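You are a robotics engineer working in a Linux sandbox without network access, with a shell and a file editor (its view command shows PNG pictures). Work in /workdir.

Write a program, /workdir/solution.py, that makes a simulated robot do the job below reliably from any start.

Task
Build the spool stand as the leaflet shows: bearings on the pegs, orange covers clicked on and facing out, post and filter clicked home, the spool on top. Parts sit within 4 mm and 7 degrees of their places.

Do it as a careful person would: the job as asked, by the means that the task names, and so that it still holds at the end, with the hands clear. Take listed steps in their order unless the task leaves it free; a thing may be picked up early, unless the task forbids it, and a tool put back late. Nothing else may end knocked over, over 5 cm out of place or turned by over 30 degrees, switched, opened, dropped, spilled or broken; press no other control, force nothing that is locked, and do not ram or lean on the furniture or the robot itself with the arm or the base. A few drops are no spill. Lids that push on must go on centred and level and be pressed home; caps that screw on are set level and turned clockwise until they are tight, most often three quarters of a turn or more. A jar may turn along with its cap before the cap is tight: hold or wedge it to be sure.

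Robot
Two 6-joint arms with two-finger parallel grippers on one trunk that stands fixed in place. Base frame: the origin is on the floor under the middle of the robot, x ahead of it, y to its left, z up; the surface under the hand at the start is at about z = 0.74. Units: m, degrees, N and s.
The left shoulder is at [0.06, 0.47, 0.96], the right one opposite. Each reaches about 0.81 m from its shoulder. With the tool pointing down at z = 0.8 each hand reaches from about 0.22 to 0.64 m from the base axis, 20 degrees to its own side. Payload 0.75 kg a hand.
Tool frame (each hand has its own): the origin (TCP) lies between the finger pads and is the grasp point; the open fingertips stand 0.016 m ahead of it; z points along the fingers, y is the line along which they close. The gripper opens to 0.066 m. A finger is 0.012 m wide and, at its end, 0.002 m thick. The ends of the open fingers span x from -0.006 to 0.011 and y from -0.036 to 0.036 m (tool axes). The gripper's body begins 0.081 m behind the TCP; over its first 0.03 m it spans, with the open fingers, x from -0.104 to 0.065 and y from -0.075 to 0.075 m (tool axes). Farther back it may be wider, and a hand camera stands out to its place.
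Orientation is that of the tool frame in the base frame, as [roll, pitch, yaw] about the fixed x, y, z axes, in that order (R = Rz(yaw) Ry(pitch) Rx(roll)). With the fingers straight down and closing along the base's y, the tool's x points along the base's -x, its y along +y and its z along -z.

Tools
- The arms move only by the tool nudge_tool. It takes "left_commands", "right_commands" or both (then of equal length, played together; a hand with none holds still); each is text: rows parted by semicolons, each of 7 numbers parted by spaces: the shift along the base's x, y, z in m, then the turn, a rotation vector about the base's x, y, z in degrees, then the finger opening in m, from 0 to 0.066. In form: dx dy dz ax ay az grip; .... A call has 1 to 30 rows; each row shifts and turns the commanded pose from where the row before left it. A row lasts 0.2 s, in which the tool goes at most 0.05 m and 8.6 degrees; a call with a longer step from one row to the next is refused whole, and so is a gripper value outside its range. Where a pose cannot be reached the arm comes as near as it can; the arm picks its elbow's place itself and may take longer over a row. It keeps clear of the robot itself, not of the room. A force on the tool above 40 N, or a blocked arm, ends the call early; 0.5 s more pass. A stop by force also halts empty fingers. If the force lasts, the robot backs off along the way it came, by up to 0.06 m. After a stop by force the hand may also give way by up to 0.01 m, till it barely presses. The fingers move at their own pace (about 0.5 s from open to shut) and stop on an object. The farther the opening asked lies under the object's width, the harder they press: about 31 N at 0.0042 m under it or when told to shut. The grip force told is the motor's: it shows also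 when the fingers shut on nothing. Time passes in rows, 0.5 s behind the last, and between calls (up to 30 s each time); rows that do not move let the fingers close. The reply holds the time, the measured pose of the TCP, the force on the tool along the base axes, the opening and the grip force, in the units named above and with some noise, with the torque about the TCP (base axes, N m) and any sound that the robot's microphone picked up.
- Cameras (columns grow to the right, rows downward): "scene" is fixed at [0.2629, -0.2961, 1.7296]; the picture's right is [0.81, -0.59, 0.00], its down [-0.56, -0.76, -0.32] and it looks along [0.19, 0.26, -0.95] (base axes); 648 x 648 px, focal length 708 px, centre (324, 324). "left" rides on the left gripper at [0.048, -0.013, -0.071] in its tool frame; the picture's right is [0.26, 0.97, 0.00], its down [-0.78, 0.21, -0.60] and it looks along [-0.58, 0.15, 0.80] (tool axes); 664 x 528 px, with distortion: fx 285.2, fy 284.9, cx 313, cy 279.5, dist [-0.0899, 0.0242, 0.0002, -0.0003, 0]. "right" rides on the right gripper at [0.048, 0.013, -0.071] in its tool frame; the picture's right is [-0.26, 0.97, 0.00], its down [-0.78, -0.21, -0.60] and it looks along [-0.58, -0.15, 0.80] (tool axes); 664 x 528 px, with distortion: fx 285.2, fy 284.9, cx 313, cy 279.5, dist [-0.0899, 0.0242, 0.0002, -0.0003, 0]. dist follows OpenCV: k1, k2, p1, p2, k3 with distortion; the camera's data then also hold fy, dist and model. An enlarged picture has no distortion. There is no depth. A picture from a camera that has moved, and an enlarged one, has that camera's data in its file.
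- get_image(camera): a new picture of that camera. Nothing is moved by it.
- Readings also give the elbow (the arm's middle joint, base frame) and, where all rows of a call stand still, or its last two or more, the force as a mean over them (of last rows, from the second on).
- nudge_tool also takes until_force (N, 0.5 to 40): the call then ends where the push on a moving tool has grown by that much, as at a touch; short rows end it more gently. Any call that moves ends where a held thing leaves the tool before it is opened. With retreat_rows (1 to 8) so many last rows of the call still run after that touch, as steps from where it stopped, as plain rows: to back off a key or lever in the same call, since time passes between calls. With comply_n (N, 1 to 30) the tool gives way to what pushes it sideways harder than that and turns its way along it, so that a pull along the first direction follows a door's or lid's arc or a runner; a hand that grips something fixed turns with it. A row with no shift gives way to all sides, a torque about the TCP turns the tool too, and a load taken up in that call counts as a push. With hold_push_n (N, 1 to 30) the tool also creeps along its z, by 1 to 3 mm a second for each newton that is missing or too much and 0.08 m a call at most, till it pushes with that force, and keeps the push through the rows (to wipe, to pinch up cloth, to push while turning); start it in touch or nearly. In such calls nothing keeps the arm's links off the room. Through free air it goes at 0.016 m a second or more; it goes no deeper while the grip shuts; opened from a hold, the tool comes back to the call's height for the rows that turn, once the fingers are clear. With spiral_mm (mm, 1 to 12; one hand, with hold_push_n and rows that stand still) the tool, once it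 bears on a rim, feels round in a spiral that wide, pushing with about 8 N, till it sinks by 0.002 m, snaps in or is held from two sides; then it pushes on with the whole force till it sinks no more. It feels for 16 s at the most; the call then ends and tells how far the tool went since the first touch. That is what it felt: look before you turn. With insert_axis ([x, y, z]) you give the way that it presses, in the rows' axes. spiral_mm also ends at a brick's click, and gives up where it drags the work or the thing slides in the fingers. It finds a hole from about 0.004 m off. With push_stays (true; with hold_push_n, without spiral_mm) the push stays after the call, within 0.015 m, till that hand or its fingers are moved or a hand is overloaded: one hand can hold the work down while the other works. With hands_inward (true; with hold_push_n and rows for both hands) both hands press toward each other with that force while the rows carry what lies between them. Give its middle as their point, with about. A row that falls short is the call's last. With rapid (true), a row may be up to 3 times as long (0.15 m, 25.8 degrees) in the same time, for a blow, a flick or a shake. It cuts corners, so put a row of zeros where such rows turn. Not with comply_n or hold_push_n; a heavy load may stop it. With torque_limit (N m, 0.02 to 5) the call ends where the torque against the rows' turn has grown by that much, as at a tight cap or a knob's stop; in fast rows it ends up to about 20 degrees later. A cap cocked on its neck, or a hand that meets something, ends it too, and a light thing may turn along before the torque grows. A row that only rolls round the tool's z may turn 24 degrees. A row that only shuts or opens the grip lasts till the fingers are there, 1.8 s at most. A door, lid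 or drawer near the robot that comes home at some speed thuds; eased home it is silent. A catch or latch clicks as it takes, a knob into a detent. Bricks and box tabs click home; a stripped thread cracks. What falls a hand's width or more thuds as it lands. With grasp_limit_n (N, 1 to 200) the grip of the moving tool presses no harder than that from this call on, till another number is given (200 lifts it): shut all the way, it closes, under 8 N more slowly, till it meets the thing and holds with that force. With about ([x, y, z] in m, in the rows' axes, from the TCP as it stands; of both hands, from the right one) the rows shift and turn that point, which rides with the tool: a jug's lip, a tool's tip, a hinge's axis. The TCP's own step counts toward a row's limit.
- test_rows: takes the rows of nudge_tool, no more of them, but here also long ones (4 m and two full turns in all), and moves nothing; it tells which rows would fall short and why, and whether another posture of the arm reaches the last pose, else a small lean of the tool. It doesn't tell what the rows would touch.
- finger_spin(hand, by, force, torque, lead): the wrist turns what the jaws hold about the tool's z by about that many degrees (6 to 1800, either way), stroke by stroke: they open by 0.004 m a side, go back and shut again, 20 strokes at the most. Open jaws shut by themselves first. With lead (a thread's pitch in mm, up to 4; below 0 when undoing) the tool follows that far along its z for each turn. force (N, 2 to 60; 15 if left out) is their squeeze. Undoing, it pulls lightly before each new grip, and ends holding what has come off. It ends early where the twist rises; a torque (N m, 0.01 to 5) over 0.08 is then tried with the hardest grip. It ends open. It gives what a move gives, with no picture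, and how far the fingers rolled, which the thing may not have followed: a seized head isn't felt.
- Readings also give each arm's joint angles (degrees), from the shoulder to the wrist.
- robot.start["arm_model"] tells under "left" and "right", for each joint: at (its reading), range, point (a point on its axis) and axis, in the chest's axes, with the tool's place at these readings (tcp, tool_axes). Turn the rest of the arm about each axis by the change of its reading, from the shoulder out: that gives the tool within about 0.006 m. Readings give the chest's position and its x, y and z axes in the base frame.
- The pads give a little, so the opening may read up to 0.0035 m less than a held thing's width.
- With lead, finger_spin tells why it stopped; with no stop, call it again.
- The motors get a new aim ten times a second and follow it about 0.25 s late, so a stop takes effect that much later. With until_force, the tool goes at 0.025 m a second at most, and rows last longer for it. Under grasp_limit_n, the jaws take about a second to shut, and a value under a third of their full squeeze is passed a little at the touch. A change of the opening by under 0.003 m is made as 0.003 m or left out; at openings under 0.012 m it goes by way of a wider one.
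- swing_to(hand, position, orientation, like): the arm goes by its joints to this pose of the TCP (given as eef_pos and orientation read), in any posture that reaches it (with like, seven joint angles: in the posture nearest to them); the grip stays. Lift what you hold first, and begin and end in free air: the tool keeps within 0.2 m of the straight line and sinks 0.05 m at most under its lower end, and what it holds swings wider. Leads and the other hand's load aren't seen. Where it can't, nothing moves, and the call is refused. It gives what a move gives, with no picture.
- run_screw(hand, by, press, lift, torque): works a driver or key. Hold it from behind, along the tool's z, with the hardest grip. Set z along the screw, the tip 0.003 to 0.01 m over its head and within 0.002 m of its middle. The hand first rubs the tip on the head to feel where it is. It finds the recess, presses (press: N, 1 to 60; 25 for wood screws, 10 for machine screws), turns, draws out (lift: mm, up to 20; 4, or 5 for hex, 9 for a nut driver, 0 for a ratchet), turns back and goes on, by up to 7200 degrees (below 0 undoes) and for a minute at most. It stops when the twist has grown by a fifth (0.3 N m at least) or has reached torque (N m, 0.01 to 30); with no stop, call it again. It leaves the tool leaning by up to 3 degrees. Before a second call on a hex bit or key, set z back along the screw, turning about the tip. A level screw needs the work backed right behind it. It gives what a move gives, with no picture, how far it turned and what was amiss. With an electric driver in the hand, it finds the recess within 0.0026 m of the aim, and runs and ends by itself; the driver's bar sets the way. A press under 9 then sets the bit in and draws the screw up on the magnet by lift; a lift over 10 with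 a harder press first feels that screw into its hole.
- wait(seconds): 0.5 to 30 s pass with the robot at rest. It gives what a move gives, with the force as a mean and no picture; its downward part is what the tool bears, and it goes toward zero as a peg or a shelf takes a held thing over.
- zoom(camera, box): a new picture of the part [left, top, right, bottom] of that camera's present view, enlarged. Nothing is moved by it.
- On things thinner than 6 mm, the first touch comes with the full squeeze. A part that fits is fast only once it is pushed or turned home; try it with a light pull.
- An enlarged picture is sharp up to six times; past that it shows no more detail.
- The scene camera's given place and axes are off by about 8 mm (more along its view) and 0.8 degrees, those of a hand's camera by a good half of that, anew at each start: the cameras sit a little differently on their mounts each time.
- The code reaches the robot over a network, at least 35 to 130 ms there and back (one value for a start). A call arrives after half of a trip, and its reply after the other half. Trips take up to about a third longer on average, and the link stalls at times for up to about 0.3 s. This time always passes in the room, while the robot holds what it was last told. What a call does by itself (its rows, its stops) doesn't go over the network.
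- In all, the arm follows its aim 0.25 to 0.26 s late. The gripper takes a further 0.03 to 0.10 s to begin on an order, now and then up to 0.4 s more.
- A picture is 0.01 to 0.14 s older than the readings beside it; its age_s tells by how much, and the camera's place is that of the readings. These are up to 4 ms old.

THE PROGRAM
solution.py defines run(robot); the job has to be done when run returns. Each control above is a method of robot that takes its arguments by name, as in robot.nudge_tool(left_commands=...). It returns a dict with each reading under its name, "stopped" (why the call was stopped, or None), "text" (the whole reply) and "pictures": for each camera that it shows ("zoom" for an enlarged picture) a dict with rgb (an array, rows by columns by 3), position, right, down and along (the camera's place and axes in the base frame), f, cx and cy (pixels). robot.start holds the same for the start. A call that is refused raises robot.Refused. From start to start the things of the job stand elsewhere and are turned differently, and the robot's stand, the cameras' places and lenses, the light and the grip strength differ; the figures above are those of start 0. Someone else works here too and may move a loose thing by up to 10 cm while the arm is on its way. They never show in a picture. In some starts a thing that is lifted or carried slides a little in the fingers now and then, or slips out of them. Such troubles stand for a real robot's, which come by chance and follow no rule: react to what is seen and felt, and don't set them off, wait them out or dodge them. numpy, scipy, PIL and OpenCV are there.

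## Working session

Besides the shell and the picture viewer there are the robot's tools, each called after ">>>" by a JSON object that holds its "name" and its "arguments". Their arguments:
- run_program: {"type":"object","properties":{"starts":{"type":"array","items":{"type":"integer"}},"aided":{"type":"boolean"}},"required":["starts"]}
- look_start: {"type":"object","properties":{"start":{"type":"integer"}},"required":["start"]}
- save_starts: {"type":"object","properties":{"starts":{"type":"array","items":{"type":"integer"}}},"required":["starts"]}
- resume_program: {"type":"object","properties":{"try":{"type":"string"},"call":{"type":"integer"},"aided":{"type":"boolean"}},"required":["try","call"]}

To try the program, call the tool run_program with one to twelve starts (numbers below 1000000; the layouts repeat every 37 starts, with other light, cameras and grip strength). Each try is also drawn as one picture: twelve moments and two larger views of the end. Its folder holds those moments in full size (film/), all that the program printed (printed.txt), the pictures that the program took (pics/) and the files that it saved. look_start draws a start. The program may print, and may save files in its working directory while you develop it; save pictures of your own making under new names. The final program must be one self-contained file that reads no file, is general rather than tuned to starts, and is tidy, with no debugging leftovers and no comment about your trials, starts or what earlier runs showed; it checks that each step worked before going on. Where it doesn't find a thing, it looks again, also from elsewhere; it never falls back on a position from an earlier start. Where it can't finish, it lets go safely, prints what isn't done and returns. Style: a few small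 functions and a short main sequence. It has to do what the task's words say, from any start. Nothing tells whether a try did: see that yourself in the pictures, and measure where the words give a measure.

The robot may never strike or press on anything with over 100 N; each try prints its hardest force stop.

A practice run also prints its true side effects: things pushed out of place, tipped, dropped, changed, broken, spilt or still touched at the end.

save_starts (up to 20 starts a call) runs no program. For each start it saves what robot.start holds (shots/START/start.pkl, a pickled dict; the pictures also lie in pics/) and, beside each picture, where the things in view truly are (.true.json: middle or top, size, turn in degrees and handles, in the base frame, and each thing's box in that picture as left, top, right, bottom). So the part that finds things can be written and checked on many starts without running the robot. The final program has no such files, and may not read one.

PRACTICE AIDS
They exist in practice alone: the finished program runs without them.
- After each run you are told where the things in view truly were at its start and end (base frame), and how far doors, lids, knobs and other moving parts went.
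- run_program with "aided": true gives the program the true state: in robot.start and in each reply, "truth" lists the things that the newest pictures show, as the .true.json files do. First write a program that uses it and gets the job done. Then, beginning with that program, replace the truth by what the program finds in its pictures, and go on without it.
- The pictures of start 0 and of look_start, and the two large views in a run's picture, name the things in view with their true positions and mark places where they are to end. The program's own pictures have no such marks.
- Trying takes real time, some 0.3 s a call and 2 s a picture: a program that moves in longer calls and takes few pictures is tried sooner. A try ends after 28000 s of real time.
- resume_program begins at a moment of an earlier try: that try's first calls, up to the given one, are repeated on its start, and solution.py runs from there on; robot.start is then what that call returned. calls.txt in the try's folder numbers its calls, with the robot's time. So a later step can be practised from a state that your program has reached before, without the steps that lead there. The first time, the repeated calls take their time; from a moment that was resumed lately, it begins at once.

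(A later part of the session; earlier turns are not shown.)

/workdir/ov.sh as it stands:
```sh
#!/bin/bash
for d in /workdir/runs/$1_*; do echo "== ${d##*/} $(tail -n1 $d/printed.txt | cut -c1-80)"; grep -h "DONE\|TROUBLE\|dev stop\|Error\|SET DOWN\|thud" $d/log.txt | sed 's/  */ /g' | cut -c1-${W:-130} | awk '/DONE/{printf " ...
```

>>> {"name": "run_program", "arguments": {"starts": [1,2,3,4,6,7,8,10], "aided": true}}

```text
start 1: the program ran to its end; ended at 1604 s after 1025 calls; force stops 0; side effects: none; picture: runs/035_start1/film.png
truly, at the start (base frame, m): stand base middle [0.529, -0.16, 0.756], turned 177.0 degrees; roller frame middle [0.311, -0.109, 0.75], turned -16.0 degrees; ball bearing middle [0.481, 0.252, 0.755], turned -68.0 degrees; ball bearing middle [0.5, 0.204, 0.755], turned -68.0 degrees; roller frame middle [0.324, 0.319, 0.75], turned -98.0 degrees; ball bearing middle [0.52, 0.156, 0.755], turned -68.0 degrees; ball bearing middle [0.539, 0.108, 0.755], turned -68.0 degrees; small spool middle [0.434, -0.36, 0.817], turned 17.0 degrees; frame cover middle [0.497, -0.007, 0.744], turned 170.0 degrees; frame cover middle [0.354, 0.129, 0.744], turned 154.0 degrees; guide post middle [0.318, -0.262, 0.78], turned -97.0 degrees; dust filter middle [0.287, -0.351, 0.751], turned 174.0 degrees; post holder middle [0.318, -0.262, 0.749], turned -97.0 degrees; bearing rack middle [0.51, 0.18, 0.748], turned -68.0 degrees; spool chock middle [0.434, -0.36, 0.75], turned -73.0 degrees; red tape gun middle [0.414, 0.549, 0.769], turned 10.0 degrees
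truly, at the end (base frame, m): stand base middle [0.527, -0.161, 0.756], turned 176.0 degrees; roller frame middle [0.504, -0.182, 0.779], turned -94.0 degrees; ball bearing middle [0.505, -0.142, 0.789], turned -95.0 degrees; ball bearing middle [0.501, -0.222, 0.789], turned -92.0 degrees; roller frame middle [0.546, -0.185, 0.779], turned 86.0 degrees; ball bearing middle [0.545, -0.225, 0.789], turned -93.0 degrees; ball bearing middle [0.55, -0.146, 0.788], turned -96.0 degrees; small spool middle [0.525, -0.184, 0.859], turned 105.0 degrees; frame cover middle [0.556, -0.186, 0.788], turned 86.0 degrees; frame cover middle [0.494, -0.182, 0.788], turned -94.0 degrees; guide post middle [0.532, -0.088, 0.79], turned -3.0 degrees; dust filter middle [0.532, -0.088, 0.831], turned 176.0 degrees; post holder middle [0.318, -0.261, 0.749], turned -97.0 degrees; spool chock middle [0.434, -0.36, 0.75], turned -73.0 degrees; red tape gun middle [0.414, 0.549, 0.769], turned 10.0 degrees; bearing rack middle [0.51, 0.181, 0.748], turned -68.0 degrees
Trying again: the filter is not where it was.
The spool stand is built.

start 2: the program ran to its end; ended at 1751 s after 1131 calls; force stops 0; side effects: none; picture: runs/035_start2/film.png
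truly, at the start (base frame, m): stand base middle [0.514, -0.238, 0.756], turned 97.0 degrees; roller frame middle [0.574, -0.04, 0.75], turned 105.0 degrees; ball bearing middle [0.419, 0.12, 0.755], turned -86.0 degrees; ball bearing middle [0.423, 0.069, 0.755], turned -86.0 degrees; roller frame middle [0.461, 0.246, 0.75], turned -86.0 degrees; ball bearing middle [0.427, 0.017, 0.755], turned -86.0 degrees; ball bearing middle [0.431, -0.035, 0.755], turned -86.0 degrees; small spool middle [0.575, -0.397, 0.817], turned -18.0 degrees; frame cover middle [0.338, -0.242, 0.744], turned -30.0 degrees; frame cover middle [0.325, 0.073, 0.744], turned -92.0 degrees; guide post middle [0.34, -0.359, 0.78], turned -127.0 degrees; dust filter middle [0.394, -0.517, 0.751], turned 115.0 degrees; post holder middle [0.34, -0.359, 0.749], turned -127.0 degrees; spool chock middle [0.575, -0.397, 0.75], turned -108.0 degrees; bearing rack middle [0.425, 0.043, 0.748], turned -86.0 degrees
truly, at the end (base frame, m): stand base middle [0.514, -0.24, 0.756], turned 97.0 degrees; roller frame middle [0.494, -0.263, 0.779], turned 7.0 degrees; ball bearing middle [0.529, -0.215, 0.789], turned 9.0 degrees; ball bearing middle [0.449, -0.225, 0.789], turned 11.0 degrees; roller frame middle [0.489, -0.222, 0.779], turned -173.0 degrees; ball bearing middle [0.534, -0.26, 0.789], turned -170.0 degrees; small spool middle [0.492, -0.243, 0.859], turned -158.0 degrees; frame cover middle [0.495, -0.273, 0.788], turned 7.0 degrees; frame cover middle [0.488, -0.211, 0.788], turned 7.0 degrees; guide post middle [0.587, -0.231, 0.79], turned -83.0 degrees; dust filter middle [0.587, -0.231, 0.831], turned -84.0 degrees; post holder middle [0.34, -0.359, 0.749], turned -127.0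 degrees; red tape gun middle [0.464, 0.449, 0.769], turned 10.0 degrees; brown carton right bottom flap middle [0.338, 0.655, 0.744], turned to -0.0 degrees (shut 90.0, open 0.0); brown carton back bottom flap middle [0.334, 0.685, 0.751], turned to 0.0 degrees (shut 90.0, open 0.0); brown carton right wall middle [0.42, 0.655, 0.744], turned to 2.0 degrees (shut 90.0, open 0.0)
truly, parts that move: brown carton right bottom flap turns from 90 (shut) to 0 (open) degrees: -0 at the start, -0 to -0 on the way, -0 at the end; brown carton back bottom flap turns from 90 (shut) to 0 (open) degrees: 0 at the start, 0 to 0 on the way, 0 at the end; brown carton right wall turns from 90 (shut) to 0 (open) degrees: 2 at the start, 2 to 2 on the way, 2 at the end
The spool stand is built.

start 3: the program ran to its end; ended at 1494 s after 806 calls; force stops 0; side effects: none; picture: runs/035_start3/film.png
truly, at the start (base frame, m): stand base middle [0.433, -0.296, 0.756], turned -88.0 degrees; roller frame middle [0.624, -0.304, 0.75], turned -106.0 degrees; ball bearing middle [0.455, -0.033, 0.755], turned -69.0 degrees; ball bearing middle [0.473, -0.081, 0.755], turned -69.0 degrees; roller frame middle [0.499, 0.084, 0.75], turned -102.0 degrees; ball bearing middle [0.492, -0.13, 0.755], turned -69.0 degrees; ball bearing middle [0.51, -0.178, 0.755], turned -69.0 degrees; small spool middle [0.492, -0.521, 0.817], turned 27.0 degrees; frame cover middle [0.636, -0.058, 0.744], turned -87.0 degrees; frame cover middle [0.382, 0.157, 0.744], turned 70.0 degrees; guide post middle [0.372, -0.45, 0.78], turned -99.0 degrees; dust filter middle [0.31, -0.522, 0.751], turned 108.0 degrees; post holder middle [0.372, -0.45, 0.749], turned -99.0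 degrees; spool chock middle [0.492, -0.521, 0.75], turned -63.0 degrees; bearing rack middle [0.482, -0.106, 0.748], turned -69.0 degrees
truly, at the end (base frame, m): stand base middle [0.434, -0.296, 0.756], turned -88.0 degrees; roller frame middle [0.457, -0.316, 0.779], turned 2.0 degrees; ball bearing middle [0.416, -0.275, 0.789], turned 1.0 degrees; ball bearing middle [0.496, -0.273, 0.789], turned 1.0 degrees; roller frame middle [0.456, -0.275, 0.779], turned -178.0 degrees; ball bearing middle [0.497, -0.317, 0.789], turned 179.0 degrees; ball bearing middle [0.417, -0.319, 0.789], turned -175.0 degrees; small spool middle [0.492, -0.521, 0.817], turned 27.0 degrees; frame cover middle [0.636, -0.058, 0.744], turned -87.0 degrees; frame cover middle [0.458, -0.327, 0.788], turned -178.0 degrees; guide post middle [0.372, -0.45, 0.78], turned -99.0 degrees; dust filter middle [0.31, -0.522, 0.751], turned 108.0 degrees; post holder middle [0.372, -0.45, 0.749], turned -99.0 degrees; red tape gun middle [0.464, 0.399, 0.769], turned 10.0 degrees; brown carton right bottom flap middle [0.338, 0.605, 0.744], turned to -0.0 degrees (shut 90.0, open 0.0); brown carton back bottom flap middle [0.334, 0.635, 0.751], turned to 0.0 degrees (shut 90.0, open 0.0)
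truly, parts that move: brown carton right bottom flap turns from 90 (shut) to 0 (open) degrees: -0 at the start, -0 to -0 on the way, -0 at the end; brown carton right wall turns from 90 (shut) to 0 (open) degrees: 2 at the start, 2 to 2 on the way, 2 at the end; brown carton back bottom flap turns from 90 (shut) to 0 (open) degrees: 0 at the start, 0 to 0 on the way, 0 at the end
Trying again: the frame is not where it was.
Trying again: the right arm was stopped: stopped in row 19 (right hand): the held thing left the tool; the commanded pose is now the measured one.
Trying again: there is no way to pick up a cover.
Trying again: there is no way to pick up a cover.
RuntimeError('dev stop')

start 4: the program ran to its end; ended at 1451 s after 893 calls; force stops 0; side effects: none; picture: runs/035_start4/film.png
truly, at the start (base frame, m): stand base middle [0.475, -0.204, 0.756], turned 148.0 degrees; roller frame middle [0.56, 0.026, 0.75], turned -13.0 degrees; ball bearing middle [0.416, 0.127, 0.755], turned -110.0 degrees; ball bearing middle [0.398, 0.078, 0.755], turned -110.0 degrees; roller frame middle [0.473, 0.243, 0.75], turned -131.0 degrees; ball bearing middle [0.38, 0.029, 0.755], turned -110.0 degrees; ball bearing middle [0.362, -0.019, 0.755], turned -110.0 degrees; small spool middle [0.386, -0.484, 0.817], turned -36.0 degrees; frame cover middle [0.246, -0.159, 0.744], turned -84.0 degrees; frame cover middle [0.244, 0.121, 0.744], turned 89.0 degrees; guide post middle [0.288, -0.34, 0.78], turned -74.0 degrees; dust filter middle [0.32, -0.183, 0.751], turned -169.0 degrees; post holder middle [0.288, -0.34, 0.749], turned -74.0 degrees; spool chock middle [0.386, -0.484, 0.75], turned -126.0 degrees; bearing rack middle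 [0.389, 0.054, 0.748], turned -110.0 degrees; leaflet middle [0.773, -0.185, 0.873], turned -93.0 degrees
truly, at the end (base frame, m): stand base middle [0.477, -0.204, 0.756], turned 148.0 degrees; roller frame middle [0.482, -0.234, 0.779], turned 58.0 degrees; ball bearing middle [0.468, -0.178, 0.789], turned -133.0 degrees; ball bearing middle [0.425, -0.245, 0.789], turned -125.0 degrees; roller frame middle [0.447, -0.212, 0.779], turned -122.0 degrees; ball bearing middle [0.462, -0.269, 0.789], turned -116.0 degrees; ball bearing middle [0.505, -0.201, 0.789], turned -125.0 degrees; small spool middle [0.465, -0.223, 0.859], turned -119.0 degrees; frame cover middle [0.491, -0.24, 0.788], turned 58.0 degrees; frame cover middle [0.439, -0.207, 0.788], turned -122.0 degrees; guide post middle [0.516, -0.142, 0.79], turned -32.0 degrees; dust filter middle [0.516, -0.142, 0.831], turned 148.0 degrees; post holder middle [0.29, -0.34, 0.749], turned -74.0 degrees; red tape gun middle [0.414, 0.449, 0.769], turned 10.0 degrees; spool chock middle [0.386, -0.484, 0.75], turned -126.0 degrees; brown carton right bottom flap middle [0.288, 0.655, 0.744], turned to -0.0 degrees (shut 90.0, open 0.0)
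truly, parts that move: brown carton right bottom flap turns from 90 (shut) to 0 (open) degrees: -0 at the start, -0 to -0 on the way, -0 at the end; brown carton right wall turns from 90 (shut) to 0 (open) degrees: 2 at the start, 2 to 2 on the way, 2 at the end
The spool stand is built.

start 6: the program ran to its end; ended at 1825 s after 998 calls; force stops 0; side effects: ss bearing3 on the floor; picture: runs/035_start6/film.png
truly, at the start (base frame, m): stand base middle [0.507, -0.273, 0.756], turned 17.0 degrees; roller frame middle [0.421, -0.062, 0.75], turned -85.0 degrees; ball bearing middle [0.52, 0.055, 0.755], turned -76.0 degrees; ball bearing middle [0.532, 0.005, 0.755], turned -76.0 degrees; roller frame middle [0.3, 0.152, 0.75], turned -144.0 degrees; ball bearing middle [0.544, -0.046, 0.755], turned -76.0 degrees; ball bearing middle [0.557, -0.096, 0.755], turned -76.0 degrees; small spool middle [0.513, -0.479, 0.817], turned 19.0 degrees; frame cover middle [0.299, -0.204, 0.744], turned 55.0 degrees; frame cover middle [0.341, -0.047, 0.744], turned 81.0 degrees; guide post middle [0.373, -0.45, 0.78], turned -80.0 degrees; dust filter middle [0.286, -0.326, 0.751], turned -61.0 degrees; post holder middle [0.373, -0.45, 0.749], turned -80.0 degrees; spool chock middle [0.513, -0.479, 0.75], turned -71.0 degrees; bearing rack middle [0.538, -0.02, 0.748], turned -76.0 degrees; red tape gun middle [0.414, 0.399, 0.769], turned 10.0 degrees
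truly, at the end (base frame, m): stand base middle [0.509, -0.272, 0.756], turned 17.0 degrees; roller frame middle [0.483, -0.256, 0.779], turned -73.0 degrees; ball bearing middle [0.536, -0.282, 0.789], turned -76.0 degrees; ball bearing middle [0.47, -0.219, 0.789], turned 102.0 degrees; roller frame middle [0.522, -0.244, 0.779], turned 107.0 degrees; ball bearing middle [0.512, -0.205, 0.789], turned 110.0 degrees; small spool middle [0.513, -0.479, 0.817], turned 19.0 degrees; frame cover middle [0.532, -0.241, 0.788], turned 107.0 degrees; frame cover middle [0.556, -0.234, 0.759], turned -73.0 degrees; guide post middle [0.373, -0.45, 0.78], turned -80.0 degrees; dust filter middle [0.286, -0.326, 0.751], turned -61.0 degrees; red tape gun middle [0.414, 0.399, 0.769], turned 10.0 degrees; post holder middle [0.373, -0.45, 0.749], turned -80.0 degrees; brown carton right bottom flap middle [0.288, 0.605, 0.744], turned to -0.0 degrees (shut 90.0, open 0.0); brown carton right wall middle [0.37, 0.605, 0.744], turned to 2.0 degrees (shut 90.0, open 0.0); brown carton back bottom flap middle [0.284, 0.635, 0.751], turned to 0.0 degrees (shut 90.0, open 0.0)
truly, parts that move: brown carton right bottom flap turns from 90 (shut) to 0 (open) degrees: -0 at the start, -0 to -0 on the way, -0 at the end; brown carton right wall turns from 90 (shut) to 0 (open) degrees: 2 at the start, 2 to 2 on the way, 2 at the end; brown carton right top flap turns from 90 (shut) to 0 (open) degrees: -0 at the start, -0 to -0 on the way, -0 at the end; brown carton back top flap turns from 90 (shut) to 0 (open) degrees: 0 at the start, 0 to 0 on the way, 0 at the end; brown carton back bottom flap turns from 90 (shut) to 0 (open) degrees: 0 at the start, 0 to 0 on the way, 0 at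 the end
Trying again: the bearing is not where it should be.
Trying again: the bearing is not where it should be.
Trying again: the grip on the bearing missed.
Trying again: the cover is not where it should be.
Trying again: the bearing is not where it was.
RuntimeError('dev stop')

start 7: the program ran to its end; ended at 609 s after 274 calls; force stops 0; side effects: ss frame0 is still touched; picture: runs/035_start7/film.png
truly, at the start (base frame, m): stand base middle [0.349, -0.263, 0.756], turned 8.0 degrees; roller frame middle [0.392, -0.044, 0.75], turned -87.0 degrees; ball bearing middle [0.466, 0.035, 0.755], turned -85.0 degrees; ball bearing middle [0.471, -0.017, 0.755], turned -85.0 degrees; roller frame middle [0.406, 0.135, 0.75], turned -30.0 degrees; ball bearing middle [0.475, -0.069, 0.755], turned -85.0 degrees; ball bearing middle [0.48, -0.121, 0.755], turned -85.0 degrees; small spool middle [0.431, -0.471, 0.817], turned -6.0 degrees; frame cover middle [0.509, -0.277, 0.744], turned -104.0 degrees; frame cover middle [0.282, -0.059, 0.744], turned 120.0 degrees; guide post middle [0.3, -0.445, 0.78], turned -76.0 degrees; dust filter middle [0.55, -0.49, 0.751], turned -27.0 degrees; spool chock middle [0.431, -0.471, 0.75], turned -96.0 degrees; post holder middle [0.3, -0.445, 0.749], turned -76.0 degrees; bearing rack middle [0.473, -0.043, 0.748], turned -85.0 degrees; leaflet middle [0.76, -0.262, 0.873], turned -72.0 degrees
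truly, at the end (base frame, m): stand base middle [0.349, -0.263, 0.756], turned 8.0 degrees; roller frame middle [0.363, -0.239, 0.802], turned 98.0 degrees; ball bearing middle [0.466, 0.035, 0.755], turned -85.0 degrees; ball bearing middle [0.471, -0.017, 0.755], turned -85.0 degrees; roller frame middle [0.335, 0.068, 0.746], turned 74.0 degrees; ball bearing middle [0.475, -0.069, 0.755], turned -85.0 degrees; ball bearing middle [0.48, -0.121, 0.755], turned -85.0 degrees; small spool middle [0.431, -0.471, 0.817], turned -6.0 degrees; frame cover middle [0.509, -0.277, 0.744], turned -104.0 degrees; frame cover middle [0.282, -0.059, 0.744], turned 120.0 degrees; guide post middle [0.3, -0.445, 0.78], turned -76.0 degrees; dust filter middle [0.55, -0.49, 0.751], turned -27.0 degrees; post holder middle [0.3, -0.445, 0.749], turned -76.0 degrees; bearing rack middle [0.473, -0.043, 0.748], turned -85.0 degrees; spool chock middle [0.431, -0.471, 0.75], turned -96.0 degrees; red tape gun middle [0.414, 0.399, 0.769], turned 10.0 degrees
truly, parts that move: brown carton right bottom flap turns from 90 (shut) to 0 (open) degrees: -0 at the start, -0 to -0 on the way, -0 at the end; brown carton right wall turns from 90 (shut) to 0 (open) degrees: 2 at the start, 2 to 2 on the way, 2 at the end; brown carton right top flap turns from 90 (shut) to 0 (open) degrees: -0 at the start, -0 to -0 on the way, -0 at the end; brown carton back top flap turns from 90 (shut) to 0 (open) degrees: 0 at the start, 0 to 0 on the way, 0 at the end
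Trying again: a filter is not in sight.
Trying again: the base is not where it was.
Trying again: the base is not where it was.
Trying again: the base is not where it was.
Trying again: the base is not where it was.
RuntimeError('dev stop')

start 8: the program ran to its end; ended at 1638 s after 1030 calls; force stops 0; side effects: none; picture: runs/035_start8/film.png
truly, at the start (base frame, m): stand base middle [0.494, -0.167, 0.756], turned 33.0 degrees; roller frame middle [0.575, 0.083, 0.75], turned 80.0 degrees; ball bearing middle [0.508, 0.146, 0.755], turned -90.0 degrees; ball bearing middle [0.508, 0.094, 0.755], turned -90.0 degrees; roller frame middle [0.391, 0.022, 0.75], turned 157.0 degrees; ball bearing middle [0.508, 0.042, 0.755], turned -90.0 degrees; ball bearing middle [0.507, -0.01, 0.755], turned -90.0 degrees; small spool middle [0.368, -0.418, 0.817], turned 16.0 degrees; frame cover middle [0.437, 0.192, 0.744], turned -98.0 degrees; frame cover middle [0.297, 0.063, 0.744], turned 85.0 degrees; guide post middle [0.315, -0.278, 0.78], turned -87.0 degrees; dust filter middle [0.287, -0.168, 0.751], turned -148.0 degrees; post holder middle [0.315, -0.278, 0.749], turned -87.0 degrees; spool chock middle [0.368, -0.418, 0.75], turned -74.0 degrees; bearing rack middle [0.508, 0.068, 0.748], turned -90.0 degrees
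truly, at the end (base frame, m): stand base middle [0.494, -0.167, 0.756], turned 33.0 degrees; roller frame middle [0.465, -0.159, 0.779], turned -57.0 degrees; ball bearing middle [0.522, -0.17, 0.789], turned -60.0 degrees; ball bearing middle [0.479, -0.102, 0.788], turned -53.0 degrees; roller frame middle [0.5, -0.137, 0.779], turned 123.0 degrees; ball bearing middle [0.442, -0.126, 0.789], turned -65.0 degrees; ball bearing middle [0.485, -0.194, 0.789], turned -59.0 degrees; small spool middle [0.482, -0.147, 0.859], turned 120.0 degrees; frame cover middle [0.456, -0.164, 0.788], turned 123.0 degrees; frame cover middle [0.508, -0.131, 0.788], turned 123.0 degrees; guide post middle [0.534, -0.228, 0.79], turned -147.0 degrees; dust filter middle [0.534, -0.228, 0.831], turned -147.0 degrees; spool chock middle [0.368, -0.418, 0.75], turned -74.0 degrees; post holder middle [0.315, -0.278, 0.749], turned -87.0 degrees; red tape gun middle [0.414, 0.499, 0.769], turned 10.0 degrees; brown carton right bottom flap middle [0.288, 0.705, 0.744], turned to -0.0 degrees (shut 90.0, open 0.0)
truly, parts that move: brown carton right bottom flap turns from 90 (shut) to 0 (open) degrees: -0 at the start, -0 to -0 on the way, -0 at the end
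The spool stand is built.

start 10: the program ran to its end; ended at 1650 s after 1120 calls; force stops 0; side effects: none; picture: runs/035_start10/film.png
truly, at the start (base frame, m): stand base middle [0.543, -0.252, 0.756], turned 23.0 degrees; roller frame middle [0.367, -0.291, 0.75], turned -80.0 degrees; ball bearing middle [0.515, 0.122, 0.755], turned -91.0 degrees; ball bearing middle [0.514, 0.07, 0.755], turned -91.0 degrees; roller frame middle [0.354, -0.144, 0.75], turned -20.0 degrees; ball bearing middle [0.512, 0.018, 0.755], turned -91.0 degrees; ball bearing middle [0.511, -0.034, 0.755], turned -91.0 degrees; small spool middle [0.383, -0.521, 0.817], turned 16.0 degrees; frame cover middle [0.406, 0.011, 0.744], turned -167.0 degrees; frame cover middle [0.334, 0.19, 0.744], turned -114.0 degrees; guide post middle [0.322, -0.402, 0.78], turned -94.0 degrees; dust filter middle [0.295, -0.276, 0.751], turned 88.0 degrees; bearing rack middle [0.513, 0.044, 0.748], turned -91.0 degrees; post holder middle [0.322, -0.402, 0.749], turned -94.0 degrees; spool chock middle [0.383, -0.521, 0.75], turned -74.0 degrees; red tape gun middle [0.464, 0.399, 0.769], turned 10.0 degrees
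truly, at the end (base frame, m): stand base middle [0.544, -0.252, 0.756], turned 22.0 degrees; roller frame middle [0.554, -0.224, 0.779], turned 112.0 degrees; ball bearing middle [0.57, -0.26, 0.789], turned -66.0 degrees; ball bearing middle [0.541, -0.186, 0.789], turned -63.0 degrees; roller frame middle [0.516, -0.239, 0.779], turned -68.0 degrees; ball bearing middle [0.499, -0.203, 0.789], turned -66.0 degrees; small spool middle [0.534, -0.232, 0.859], turned -68.0 degrees; frame cover middle [0.506, -0.243, 0.788], turned 112.0 degrees; frame cover middle [0.564, -0.22, 0.788], turned -68.0 degrees; guide post middle [0.571, -0.32, 0.79], turned -158.0 degrees; dust filter middle [0.571, -0.32, 0.831], turned -158.0 degrees; post holder middle [0.324, -0.402, 0.749], turned -94.0 degrees; red tape gun middle [0.464, 0.399, 0.769], turned 10.0 degrees; spool chock middle [0.383, -0.521, 0.75], turned -74.0 degrees; brown carton right bottom flap middle [0.338, 0.605, 0.744], turned to -0.0 degrees (shut 90.0, open 0.0); brown carton back bottom flap middle [0.334, 0.635, 0.751], turned to 0.0 degrees (shut 90.0, open 0.0)
truly, parts that move: brown carton right bottom flap turns from 90 (shut) to 0 (open) degrees: -0 at the start, -0 to -0 on the way, -0 at the end; brown carton right wall turns from 90 (shut) to 0 (open) degrees: 2 at the start, 2 to 2 on the way, 2 at the end; brown carton back bottom flap turns from 90 (shut) to 0 (open) degrees: 0 at the start, 0 to 0 on the way, 0 at the end
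Trying again: the cover is not where it was.
The spool stand is built.
```

```bash
cd /workdir; ./ov.sh 035
```

```text
== 035_start1 The spool stand is built.
0:106 1:195 2:289 3:401 4:504 5:600 6:679 7:786 8:888 
 891 222 TROUBLE the filter is not where it was < take < pick
9:979 10:1023 
== 035_start10 The spool stand is built.
0:125 1:201 2:298 3:409 4:494 5:607 6:738 
 746 183 TROUBLE the cover is not where it was < take < pick
7:850 8:957 9:1011 10:1118 
== 035_start2 The spool stand is built.
0:97 1:172 2:283 3:381 4:475 5:578 6:719 7:845 8:940 9:1055 10:1128 
== 035_start3 RuntimeError('dev stop')
 22 54 TROUBLE the frame is not where it was < take < pick
 64 77 > heard: thud
 64 77 TROUBLE the right arm was stopped: stopped in row 19 (right hand): the held thing left the tool; the commanded pose is now 
 68 77 TROUBLE the frame has slipped in the right hand < send < send
0:166 1:239 2:356 3:452 4:536 5:647 6:752 
 752 312 TROUBLE there is no way to pick up a cover < choose < fetch
 778 327 TROUBLE there is no way to pick up a cover < choose < fetch
 804 351 TROUBLE there is no way to pick up a cover < choose < fetch
 806 351 dev stop

== 035_start4 The spool stand is built.
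0:90 1:178 2:271 3:359 4:446 5:537 6:636 7:747 8:800 9:851 10:890 
== 035_start6 RuntimeError('dev stop')
0:93 1:171 2:269 
 370 144 TROUBLE the bearing is not where it should be < gauge < g
 481 222 TROUBLE the bearing is not where it should be < gauge < g
 541 292 TROUBLE the grip on the bearing missed < take < hand_over
 544 292 > heard: thud, thud
 552 294 SET DOWN right
3:672 
 743 356 TROUBLE the cover is not where it should be < gauge < g
4:890 5:967 
 970 488 TROUBLE the bearing is not where it was < take < pick
 996 508 TROUBLE there is no way to pick up a bearing < choose < fetch
 998 508 dev stop

== 035_start7 RuntimeError('dev stop')
 20 49 TROUBLE a filter is not in sight < take_stock < persist
 106 91 TROUBLE the base is not where it was < sight_stand < offer
 139 102 TROUBLE the base is not where it was < sight_stand < offer
 172 113 TROUBLE the base is not where it was < sight_stand < offer
 183 115 SET DOWN right
 239 151 TROUBLE the base is not where it was < sight_stand < offer
 272 162 TROUBLE the base is not where it was < sight_stand < offer
 274 162 dev stop

== 035_start8 The spool stand is built.
0:90 1:170 2:282 3:395 4:511 5:620 6:729 7:805 8:859 9:954 10:1027 
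```

```bash
cd /workdir && ls && wc -l src/* && ./ov.sh 035
```

```text
dev
ed.py
lg.sh
log.txt
mk.sh
old
ov.sh
pics
runs
sh.py
shots
solution.py
src
start0
tools.py
v
   60 src/a_geom.py
  103 src/b_shapes.py
  115 src/c_parts.py
  244 src/d_vision.py
   49 src/e_kin.py
   71 src/f_survey.py
  212 src/g_plan.py
  165 src/h_arm.py
  128 src/i_cell.py
  283 src/j_skills.py
   69 src/k_main.py
 1499 total
== 035_start1 The spool stand is built.
0:106 1:195 2:289 3:401 4:504 5:600 6:679 7:786 8:888 
 891 222 TROUBLE the filter is not where it was < take < pick
9:979 10:1023 
== 035_start10 The spool stand is built.
0:125 1:201 2:298 3:409 4:494 5:607 6:738 
 746 183 TROUBLE the cover is not where it was < take < pick
7:850 8:957 9:1011 10:1118 
== 035_start2 The spool stand is built.
0:97 1:172 2:283 3:381 4:475 5:578 6:719 7:845 8:940 9:1055 10:1128 
== 035_start3 RuntimeError('dev stop')
 22 54 TROUBLE the frame is not where it was < take < pick
 64 77 > heard: thud
 64 77 TROUBLE the right arm was stopped: stopped in row 19 (right hand): the held thing left the tool; the commanded pose is now 
 68 77 TROUBLE the frame has slipped in the right hand < send < send
0:166 1:239 2:356 3:452 4:536 5:647 6:752 
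 752 312 TROUBLE there is no way to pick up a cover < choose < fetch
 778 327 TROUBLE there is no way to pick up a cover < choose < fetch
 804 351 TROUBLE there is no way to pick up a cover < choose < fetch
 806 351 dev stop

== 035_start4 The spool stand is built.
0:90 1:178 2:271 3:359 4:446 5:537 6:636 7:747 8:800 9:851 10:890 
== 035_start6 RuntimeError('dev stop')
0:93 1:171 2:269 
 370 144 TROUBLE the bearing is not where it should be < gauge < g
 481 222 TROUBLE the bearing is not where it should be < gauge < g
 541 292 TROUBLE the grip on the bearing missed < take < hand_over
 544 292 > heard: thud, thud
 552 294 SET DOWN right
3:672 
 743 356 TROUBLE the cover is not where it should be < gauge < g
4:890 5:967 
 970 488 TROUBLE the bearing is not where it was < take < pick
 996 508 TROUBLE there is no way to pick up a bearing < choose < fetch
 998 508 dev stop

== 035_start7 RuntimeError('dev stop')
 20 49 TROUBLE a filter is not in sight < take_stock < persist
 106 91 TROUBLE the base is not where it was < sight_stand < offer
 139 102 TROUBLE the base is not where it was < sight_stand < offer
 172 113 TROUBLE the base is not where it was < sight_stand < offer
 183 115 SET DOWN right
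 239 151 TROUBLE the base is not where it was < sight_stand < offer
 272 162 TROUBLE the base is not where it was < sight_stand < offer
 274 162 dev stop

== 035_start8 The spool stand is built.
0:90 1:170 2:282 3:395 4:511 5:620 6:729 7:805 8:859 9:954 10:1027 
```

```bash
cd /workdir && cat src/j_skills.py src/k_main.py
```

```text
# ------------------------------------------------------------------ skills

def check_hold(arm):
    """Look how the part really sits in the fingers."""
    if support(arm.cell.observe([arm], [], around(arm.held, 8), 2), arm.held) < 0.35:
        raise Trouble(f'the {arm.held.shape.name} sits askew in the {arm.name} hand')


def withdraw(arm, opening):
    """Open the fingers and take them straight back."""
    arm.held = None
    arm.grip(min(66, opening))
    arm.slide(backed(arm.pose, 45))


def take(arm, part, grasp, look):
    """Bring the open fingers round a part by sight, and shut them."""
    arm.opening = grasp.opening
    arm.travel(backed(grasp.on(part), 50))
    for distance, reach in ((22, 18), (0, 5), (0, 2)):
        if support(look(reach), part) < 0.35:
            raise Trouble(f'the {part.shape.name} is not where it was')
        if norm(gap(arm.pose, backed(grasp.on(part), distance))[:3]) > 4:
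            arm.slide(backed(grasp.on(part), distance))
        arm.settle(backed(grasp.on(part), distance), 1.2, 3)
    arm.grip(0)
    if grasp.twist and arm.width > grasp.width + 2:
        arm.held, arm.grasp = part, Grasp(inv(part.pose) @ arm.pose, arm.width + 1)
    if abs(arm.width + 1 - grasp.width) > 3:
        raise Trouble(f'the grip on the {part.shape.name} missed')
    arm.held, arm.grasp = part, Grasp(grasp.tool, grasp.width)


def pick(arm, part, grasp):
    cell = arm.cell
    cell.park(arm.other)
    both = [part] + [holder for holder in cell.loose(HOLDER) if norm(holder.pose[:3, 3] - part.pose[:3, 3]) < 15]
    take(arm, part, grasp, lambda reach: cell.observe(
        [arm], [Group(both, pose(part.middle), [6, 6, 0.5, 0.5, 0.5, 6])], np.vstack([around(body, reach + 3) for body in both]), reach))
    arm.slide(pose(20 * Z) @ arm.pose)
    arm.slide(pose(35 * Z) @ arm.pose)
    check_hold(arm)


def hand_over(giver, grasp):
    cell, taker, part = giver.cell, giver.other, giver.held
    cell.park(taker)
    giver.travel(meeting(part.shape, giver.side, giver.grasp, grasp, cell.obstacles(part))[1] @ giver.grasp.tool)
    take(taker, part, grasp, lambda reach: cell.observe([taker, giver], [], around(part, reach + 15), reach))
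    withdraw(giver, giver.grasp.opening)
    cell.park(giver)
    check_hold(taker)


def set_down(arm):
    """Put the held part on a free spot of the table, as nearly at rest as the grasp allows."""
    part, own, options = arm.held, inv(arm.grasp.tool), []
    for pitch, yaw in itertools.product(range(-60, 61, 15), range(-90, 91, 45)):
        T = turn(yaw * Z) @ turn(pitch * Y) @ facing(-Z, Y)
        foot, lowest = bottom([Body(part.shape, T @ own)]), bottom([Body(part.shape, T @ own), *hand(T, 66)])
        tilt = min(angle((T @ own @ twin)[2, :3], rest[2, :3]) + 5 * k
                   for k, rest in enumerate(part.shape.rests) for twin in part.shape.twins)
        for x, y in itertools.product(range(300, 520, 30), range(-420, 300, 30)):
            spot = pose([x, y, TABLE + 2 - lowest]) @ T
            options.append((posture(arm.side, spot) + (tilt + foot - lowest) / 10 + np.hypot(x - 380, y) / 200, spot))
    spot = choose(cheapest(options, lambda T: crowding(clearance(
        [Body(part.shape, T @ own), *hand(T, 66)], arm.cell.obstacles(part), 80) / 10), 1), f'set the {part.shape.name} down')
    arm.cell.park(arm.other)
    arm.travel(pose(45 * Z) @ spot)
    arm.slide(spot)
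    withdraw(arm, arm.grasp.opening)


def fetch(cell, seat):
    """Get a part into a hand, in a grasp that suits its seat; gives that hand."""
    if not any(arm.held for arm in cell.arms):
        holds = {part: {side: picks(side, part, cell.obstacles(part)) for side in (1, -1)} for part in cell.loose(seat.kind)}
        easiest = [(own[0][0], (part, side, own[0][1])) for part in holds for side, own in holds[part].items() if own]
        part, *plain = choose(sorted(easiest, key=lambda o: o[0]), f'pick up a {seat.kind.name}')
        side, grasp, *_ = route(holds[part], seat, cell.obstacles(part))[1] or plain
        pick(cell.arm(side), part, grasp)
    for _ in range(5):
        arm = next(arm for arm in cell.arms if arm.held)
        way = route({arm.side: [(0, arm.grasp)]}, seat, cell.obstacles(arm.held))[1]
        if way is None:
            break
        if way[2] is None:
            return arm
        hand_over(arm, way[2])
    set_down(next(arm for arm in cell.arms if arm.held))
    raise Trouble(f'the {seat.kind.name} has to be taken in another way')


def watch(arm, seat):
    """Take the free hand's camera to where it sees a seat well, and from another side than the working hand's."""
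    cell, worker = arm.cell, arm.other
    ready = Body(seat.kind, seat.goal(seat.depth + 2))
    tool = ready.pose @ worker.grasp.tool
    working = [body for T in (tool, backed(tool, 60), seat.goal() @ worker.grasp.tool) for body in hand(T, worker.width)]
    middle, others = seat.goal(seat.depth / 2)[:3, 3], cell.obstacles(worker.held, seat.on.part)
    own_ray = unit(middle - (tool @ worker.mount)[:3, 3])
    options = []
    for heading, slope, distance in itertools.product(range(0, 360, 15), (15, 27, 40), (210, 280, 360, 450)):
        ray = (turn(heading * Z) @ turn(slope * Y))[:3, 0]
        T = facing(ray, -Z, middle - distance * ray) @ turn(15 * arm.side * Z) @ inv(arm.mount)
        options.append((strain(arm.side, T) + 3 * (ray @ own_ray) ** 2 + distance / 200, T))

    def extra_cost(T):
        return 8 * hidden(ready, (T @ arm.mount)[:3, 3], others + working[:2]) + crowding(room(hand(T, 66), others + working, 50) - 35)
    arm.opening = 66
    arm.travel(choose(cheapest(options, extra_cost, 1), f'watch the {seat.kind.name}'))


def loose_stand(cell, spread=4):
    """The ways in which the stand and the parts on it may have moved."""
    groups = [Group(cell.stand(), cell.base.part.pose, [spread, spread, 0, 0, 0, spread / 2])]
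    for seat in cell.seats:
        if seat.part and (seat.kind is FRAME or not seat.done):
            groups.append(Group([seat.part, *(s.part for s in cell.seats if s.on is seat and s.part)], seat.part.pose, seat.play))
            if seat.done:
                groups[-1].total = off = gap(SAME, inv(seat.goal()) @ seat.part.pose)
                groups[-1].move(np.clip(off / seat.play, -2.5, 2.5) * seat.play - off)
    return groups


def sight_stand(arm, spread, points, reach):
    """Look with one hand at where the stand is."""
    cell = arm.cell
    if support(cell.observe([arm], loose_stand(cell, spread), points, reach), cell.base.part) < 0.3:
        raise Trouble('the base is not where it was')


def offer(arm, seat):
    """Bring the held part close in front of its seat, with the other hand watching."""
    cell, part = arm.cell, arm.held
    twins = [(0, arm.grasp.twin(twin)) for twin in part.shape.twins]
    arm.grasp = choose(placings(arm.side, twins, seat, cell.obstacles(part), 1), f'offer the {part.shape.name}')
    part.pose = arm.pose @ inv(arm.grasp.tool)
    cell.park(arm.other)
    arm.travel(pose(45 * Z) @ seat.goal(seat.depth + 8) @ arm.grasp.tool)
    sight_stand(arm, 8, None, 20)
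    watch(arm.other, seat)
    arm.slide(seat.goal(seat.depth + 6) @ arm.grasp.tool)
    sight_stand(arm.other, 0.5, around(cell.base.part, 30), 36)


def gauge(arm, seat, part, reach):
    """Look with both hands at how a part stands to its seat; gives how far it is out and aside."""
    points = np.r_[around(part, reach + 4), around(Body(seat.kind, seat.goal()), reach + 12)]
    if support(arm.cell.observe([arm, arm.other], loose_stand(arm.cell), points, reach), part) < 0.3:
        raise Trouble(f'the {seat.kind.name} is not where it should be')
    return seat.miss(part)


def aim_at(arm, seat, out, tolerance, tries):
    lever = max(0.4, np.radians(seat.kind.radius))
    way = seat.on.part.pose[:3, 2]
    weights = np.diag([1, 1, 1, lever, lever, lever])
    weights[:3, :3] -= 0.5 * np.outer(way, way)
    lifted = max(0, seat.on.miss(seat.on.part)[0] - 0.7) if seat.on.kind is FRAME else 0
    arm.settle(pose(-lifted * Z) @ seat.goal(out), tolerance, tries, inv(arm.grasp.tool), weights, 0.4 if max(out, seat.miss(arm.held)[0]) > seat.depth + 0.4 else 0.1)


def start_in(arm, seat):
    """Line the held part up with its seat and feed it in by small steps, till the cameras show that it stays in."""
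    inside, depths = 0, []
    for step in range(30):
        out, aside = gauge(arm, seat, arm.held, 3 if step else 4)
        inside, depths = inside + 1 if out < seat.bite and aside < 1.6 else 0, [*depths, out]
        if inside > 1 and out < depths[-2] + 0.15:
            return
        if out > seat.depth + 4.5 or aside > 3:
            arm.slide(seat.goal(seat.depth + 3) @ arm.grasp.tool)
            aim_at(arm, seat, seat.depth + 3, 1, 4)
        elif aside > (1.0 if out > seat.depth + 2 else 1.6):
            aim_at(arm, seat, seat.depth + 0.5, 0.7, 6)
        elif not inside and step > 1 and np.ptp(depths[-3:]) < 0.5:
            aim_at(arm, seat, out + 1.5, 0.6, 5)
        else:
            aim_at(arm, seat, max(-2, out - max(2.5, seat.depth - out)), 0.8, 2)
    raise Trouble(f'the {seat.kind.name} does not go in')


def press(arm, seat):
    """Push the held part straight down, harder and harder, till it snaps in."""
    for _ in range(3):
        arm.slide(seat.goal(2) @ arm.grasp.tool, 0)
        gauge(arm, seat, arm.held, 3)
        for force in range(4, 40, 4):
            arm.bear_down(seat.goal() @ arm.grasp.tool, inv(arm.grasp.tool), force)
            if arm.cell.snaps:
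                return
            if norm(arm.force) > 33:
                break
    raise Trouble(f'the {seat.kind.name} does not snap in')


def place(arm, seat):
    """Put the held part into its seat and let go of it."""
    part = arm.held
    offer(arm, seat)
    arm.cell.snaps = 0
    try:
        start_in(arm, seat)
        if seat.kind in (POST, FILTER):
            press(arm, seat)
    except Trouble:
        arm.slide(seat.goal(seat.depth + 8) @ arm.grasp.tool)
        raise
    arm.slide(arm.pose, 0)
    seat.part = part
    withdraw(arm, arm.grasp.width + (13 if seat.kind is COVER else 8))


def check_seated(arm, seat):
    """Make sure that a part that was let go is in its seat; if not, it counts as loose again."""
    try:
        out, aside = gauge(arm, seat, seat.part, 4)
        if out > seat.stop + 3 or aside > 3:
            raise Trouble(f'the {seat.kind.name} has not stayed in its seat')
    except Trouble:
        seat.part = None
        raise


def pinches(cell, seat, x, places):
    """Pinch a frame together with the part on its peg at x, at each (aside, deep) in turn; gives the widths.

    The stand is too light to push against, so the force has to stay between the fingers.
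    """
    frame, part = seat.on.part, seat.part
    options = [(posture(arm.side, frame.pose @ tips @ inv(PADS)), (arm, tips))
               for arm in cell.arms for swing in range(-60, 61, 15) for sign in (1, -1)
               for tips in [pose(x * X) @ turn(swing * Z) @ facing(-Y, sign * Z)]]
    arm, tips = choose(cheapest(options, lambda o: access(
        o[0].side, frame.pose @ o[1] @ inv(PADS), 40, cell.obstacles(*cell.stand())), 1), f'pinch the {seat.kind.name}')
    cell.park(arm.other)
    thick = apply(inv(frame.pose) @ part.pose, part.shape.corners)[:, 2].max()
    arm.opening = thick + 12

    def tool(aside, deep):
        return frame.pose @ pose((thick / 2 - 1) * Z) @ tips @ pose([aside - 3.6, 0, deep - 16])
    arm.travel(tool(0, -42))
    sight_stand(arm, 4, around(frame, 30), 12)
    arm.slide(tool(0, -18))
    for aside, deep in places:
        sight_stand(arm, 4, around(frame, 15), 4)
        arm.slide(tool(aside, -7))
        arm.slide(tool(aside, deep))
        arm.settle(tool(aside, deep), 1, 3)
        arm.grip(0)
        thick = arm.width + 1
        arm.grip(thick + 13)
        arm.slide(backed(arm.pose, 7 + deep))
        yield arm, thick


def squeeze_bearing(cell, seat):
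    """Pinch a bearing flush with its peg's tip, then walk it home with pinches left and right of the peg."""
    for arm, thick in pinches(cell, seat, seat.at[0, 3], [(0, 4)] + [(10.5, 0), (-10.5, 0)] * 5):
        seat.part.pose = seat.goal(max(0, thick - 14.2))
        if thick < 14.8:
            break
    arm.slide(backed(arm.pose, 40))
    if thick < 11:
        seat.part = None
    if not 11 < thick < 16:
        raise Trouble('the bearing is not home on its peg')


def squeeze_cover(cell, seat):
    """Pinch a cover midway between its pegs till it snaps on."""
    cell.snaps = 0
    for arm, thick in pinches(cell, seat, 0, [(0, 4), (0, 2), (0, 7), (12, 4), (-12, 4)]):
        if thick < 24.6 or cell.snaps:
            break
    arm.slide(backed(arm.pose, 40))
    if thick < 22:
        seat.part = None
    if not 22 < thick < 25.1:
        raise Trouble('the cover has not snapped on')


# -------------------------------------------------------------------- main

def mount(cell, seat):
    """Do what is left to do for one seat."""
    if not seat.part:
        arm = fetch(cell, seat)
        place(arm, seat)
        check_seated(arm, seat)
    if seat.kind is BEARING:
        squeeze_bearing(cell, seat)
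    if seat.kind is COVER:
        squeeze_cover(cell, seat)
    if seat.kind is not FRAME:
        seat.part.pose = seat.goal()
    seat.done = True


def free_hands(cell, keep):
    """Take the hands clear after a trouble; a part stays in a hand only if it is to be kept and sits well."""
    for arm in sorted(cell.arms, key=lambda arm: bool(arm.held)):
        with contextlib.suppress(Trouble):
            arm.grip(arm.opening)
        if not arm.held or arm.width < 3 or arm.other.held:
            withdraw(arm, arm.width + 12 if arm.opening == 0 else arm.opening)
            continue
        arm.grasp.width = arm.width + 1
        arm.slide(pose(40 * Z) @ arm.pose)
        with contextlib.suppress(Trouble):
            if keep:
                check_hold(arm)
                continue
        set_down(arm)


def persist(cell, step, *subjects, tries=8):
    """Try a step till it works, with a fresh look over the table after each failure."""
    for attempt in range(tries):
        try:
            if attempt:
                free_hands(cell, keep=attempt % 3)
                cell.survey(farther=any(map(cell.missing, STOCK)))
            step(cell, *subjects)
            return True
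        except (Trouble, cell.robot.Refused) as trouble:
            print(f'Trying again: {trouble}.')
    return False


def take_stock(cell):
    if not cell.things:
        cell.survey()
    for kind in filter(cell.missing, STOCK):
        raise Trouble(f'a {kind.name} is not in sight')


def run(robot):
    cell = Cell(robot)
    persist(cell, take_stock, tries=3)
    if cell.base.part:
        all(persist(cell, mount, seat) for seat in cell.seats if not seat.done)
    with contextlib.suppress(Trouble, robot.Refused):
        if any(arm.held for arm in cell.arms):
            free_hands(cell, keep=False)
        for arm in cell.arms:
            cell.park(arm)
    left = [seat.kind.name for seat in cell.seats if not seat.done]
    print(f'Not done: {", ".join(left)}.' if left else 'The spool stand is built.')
```

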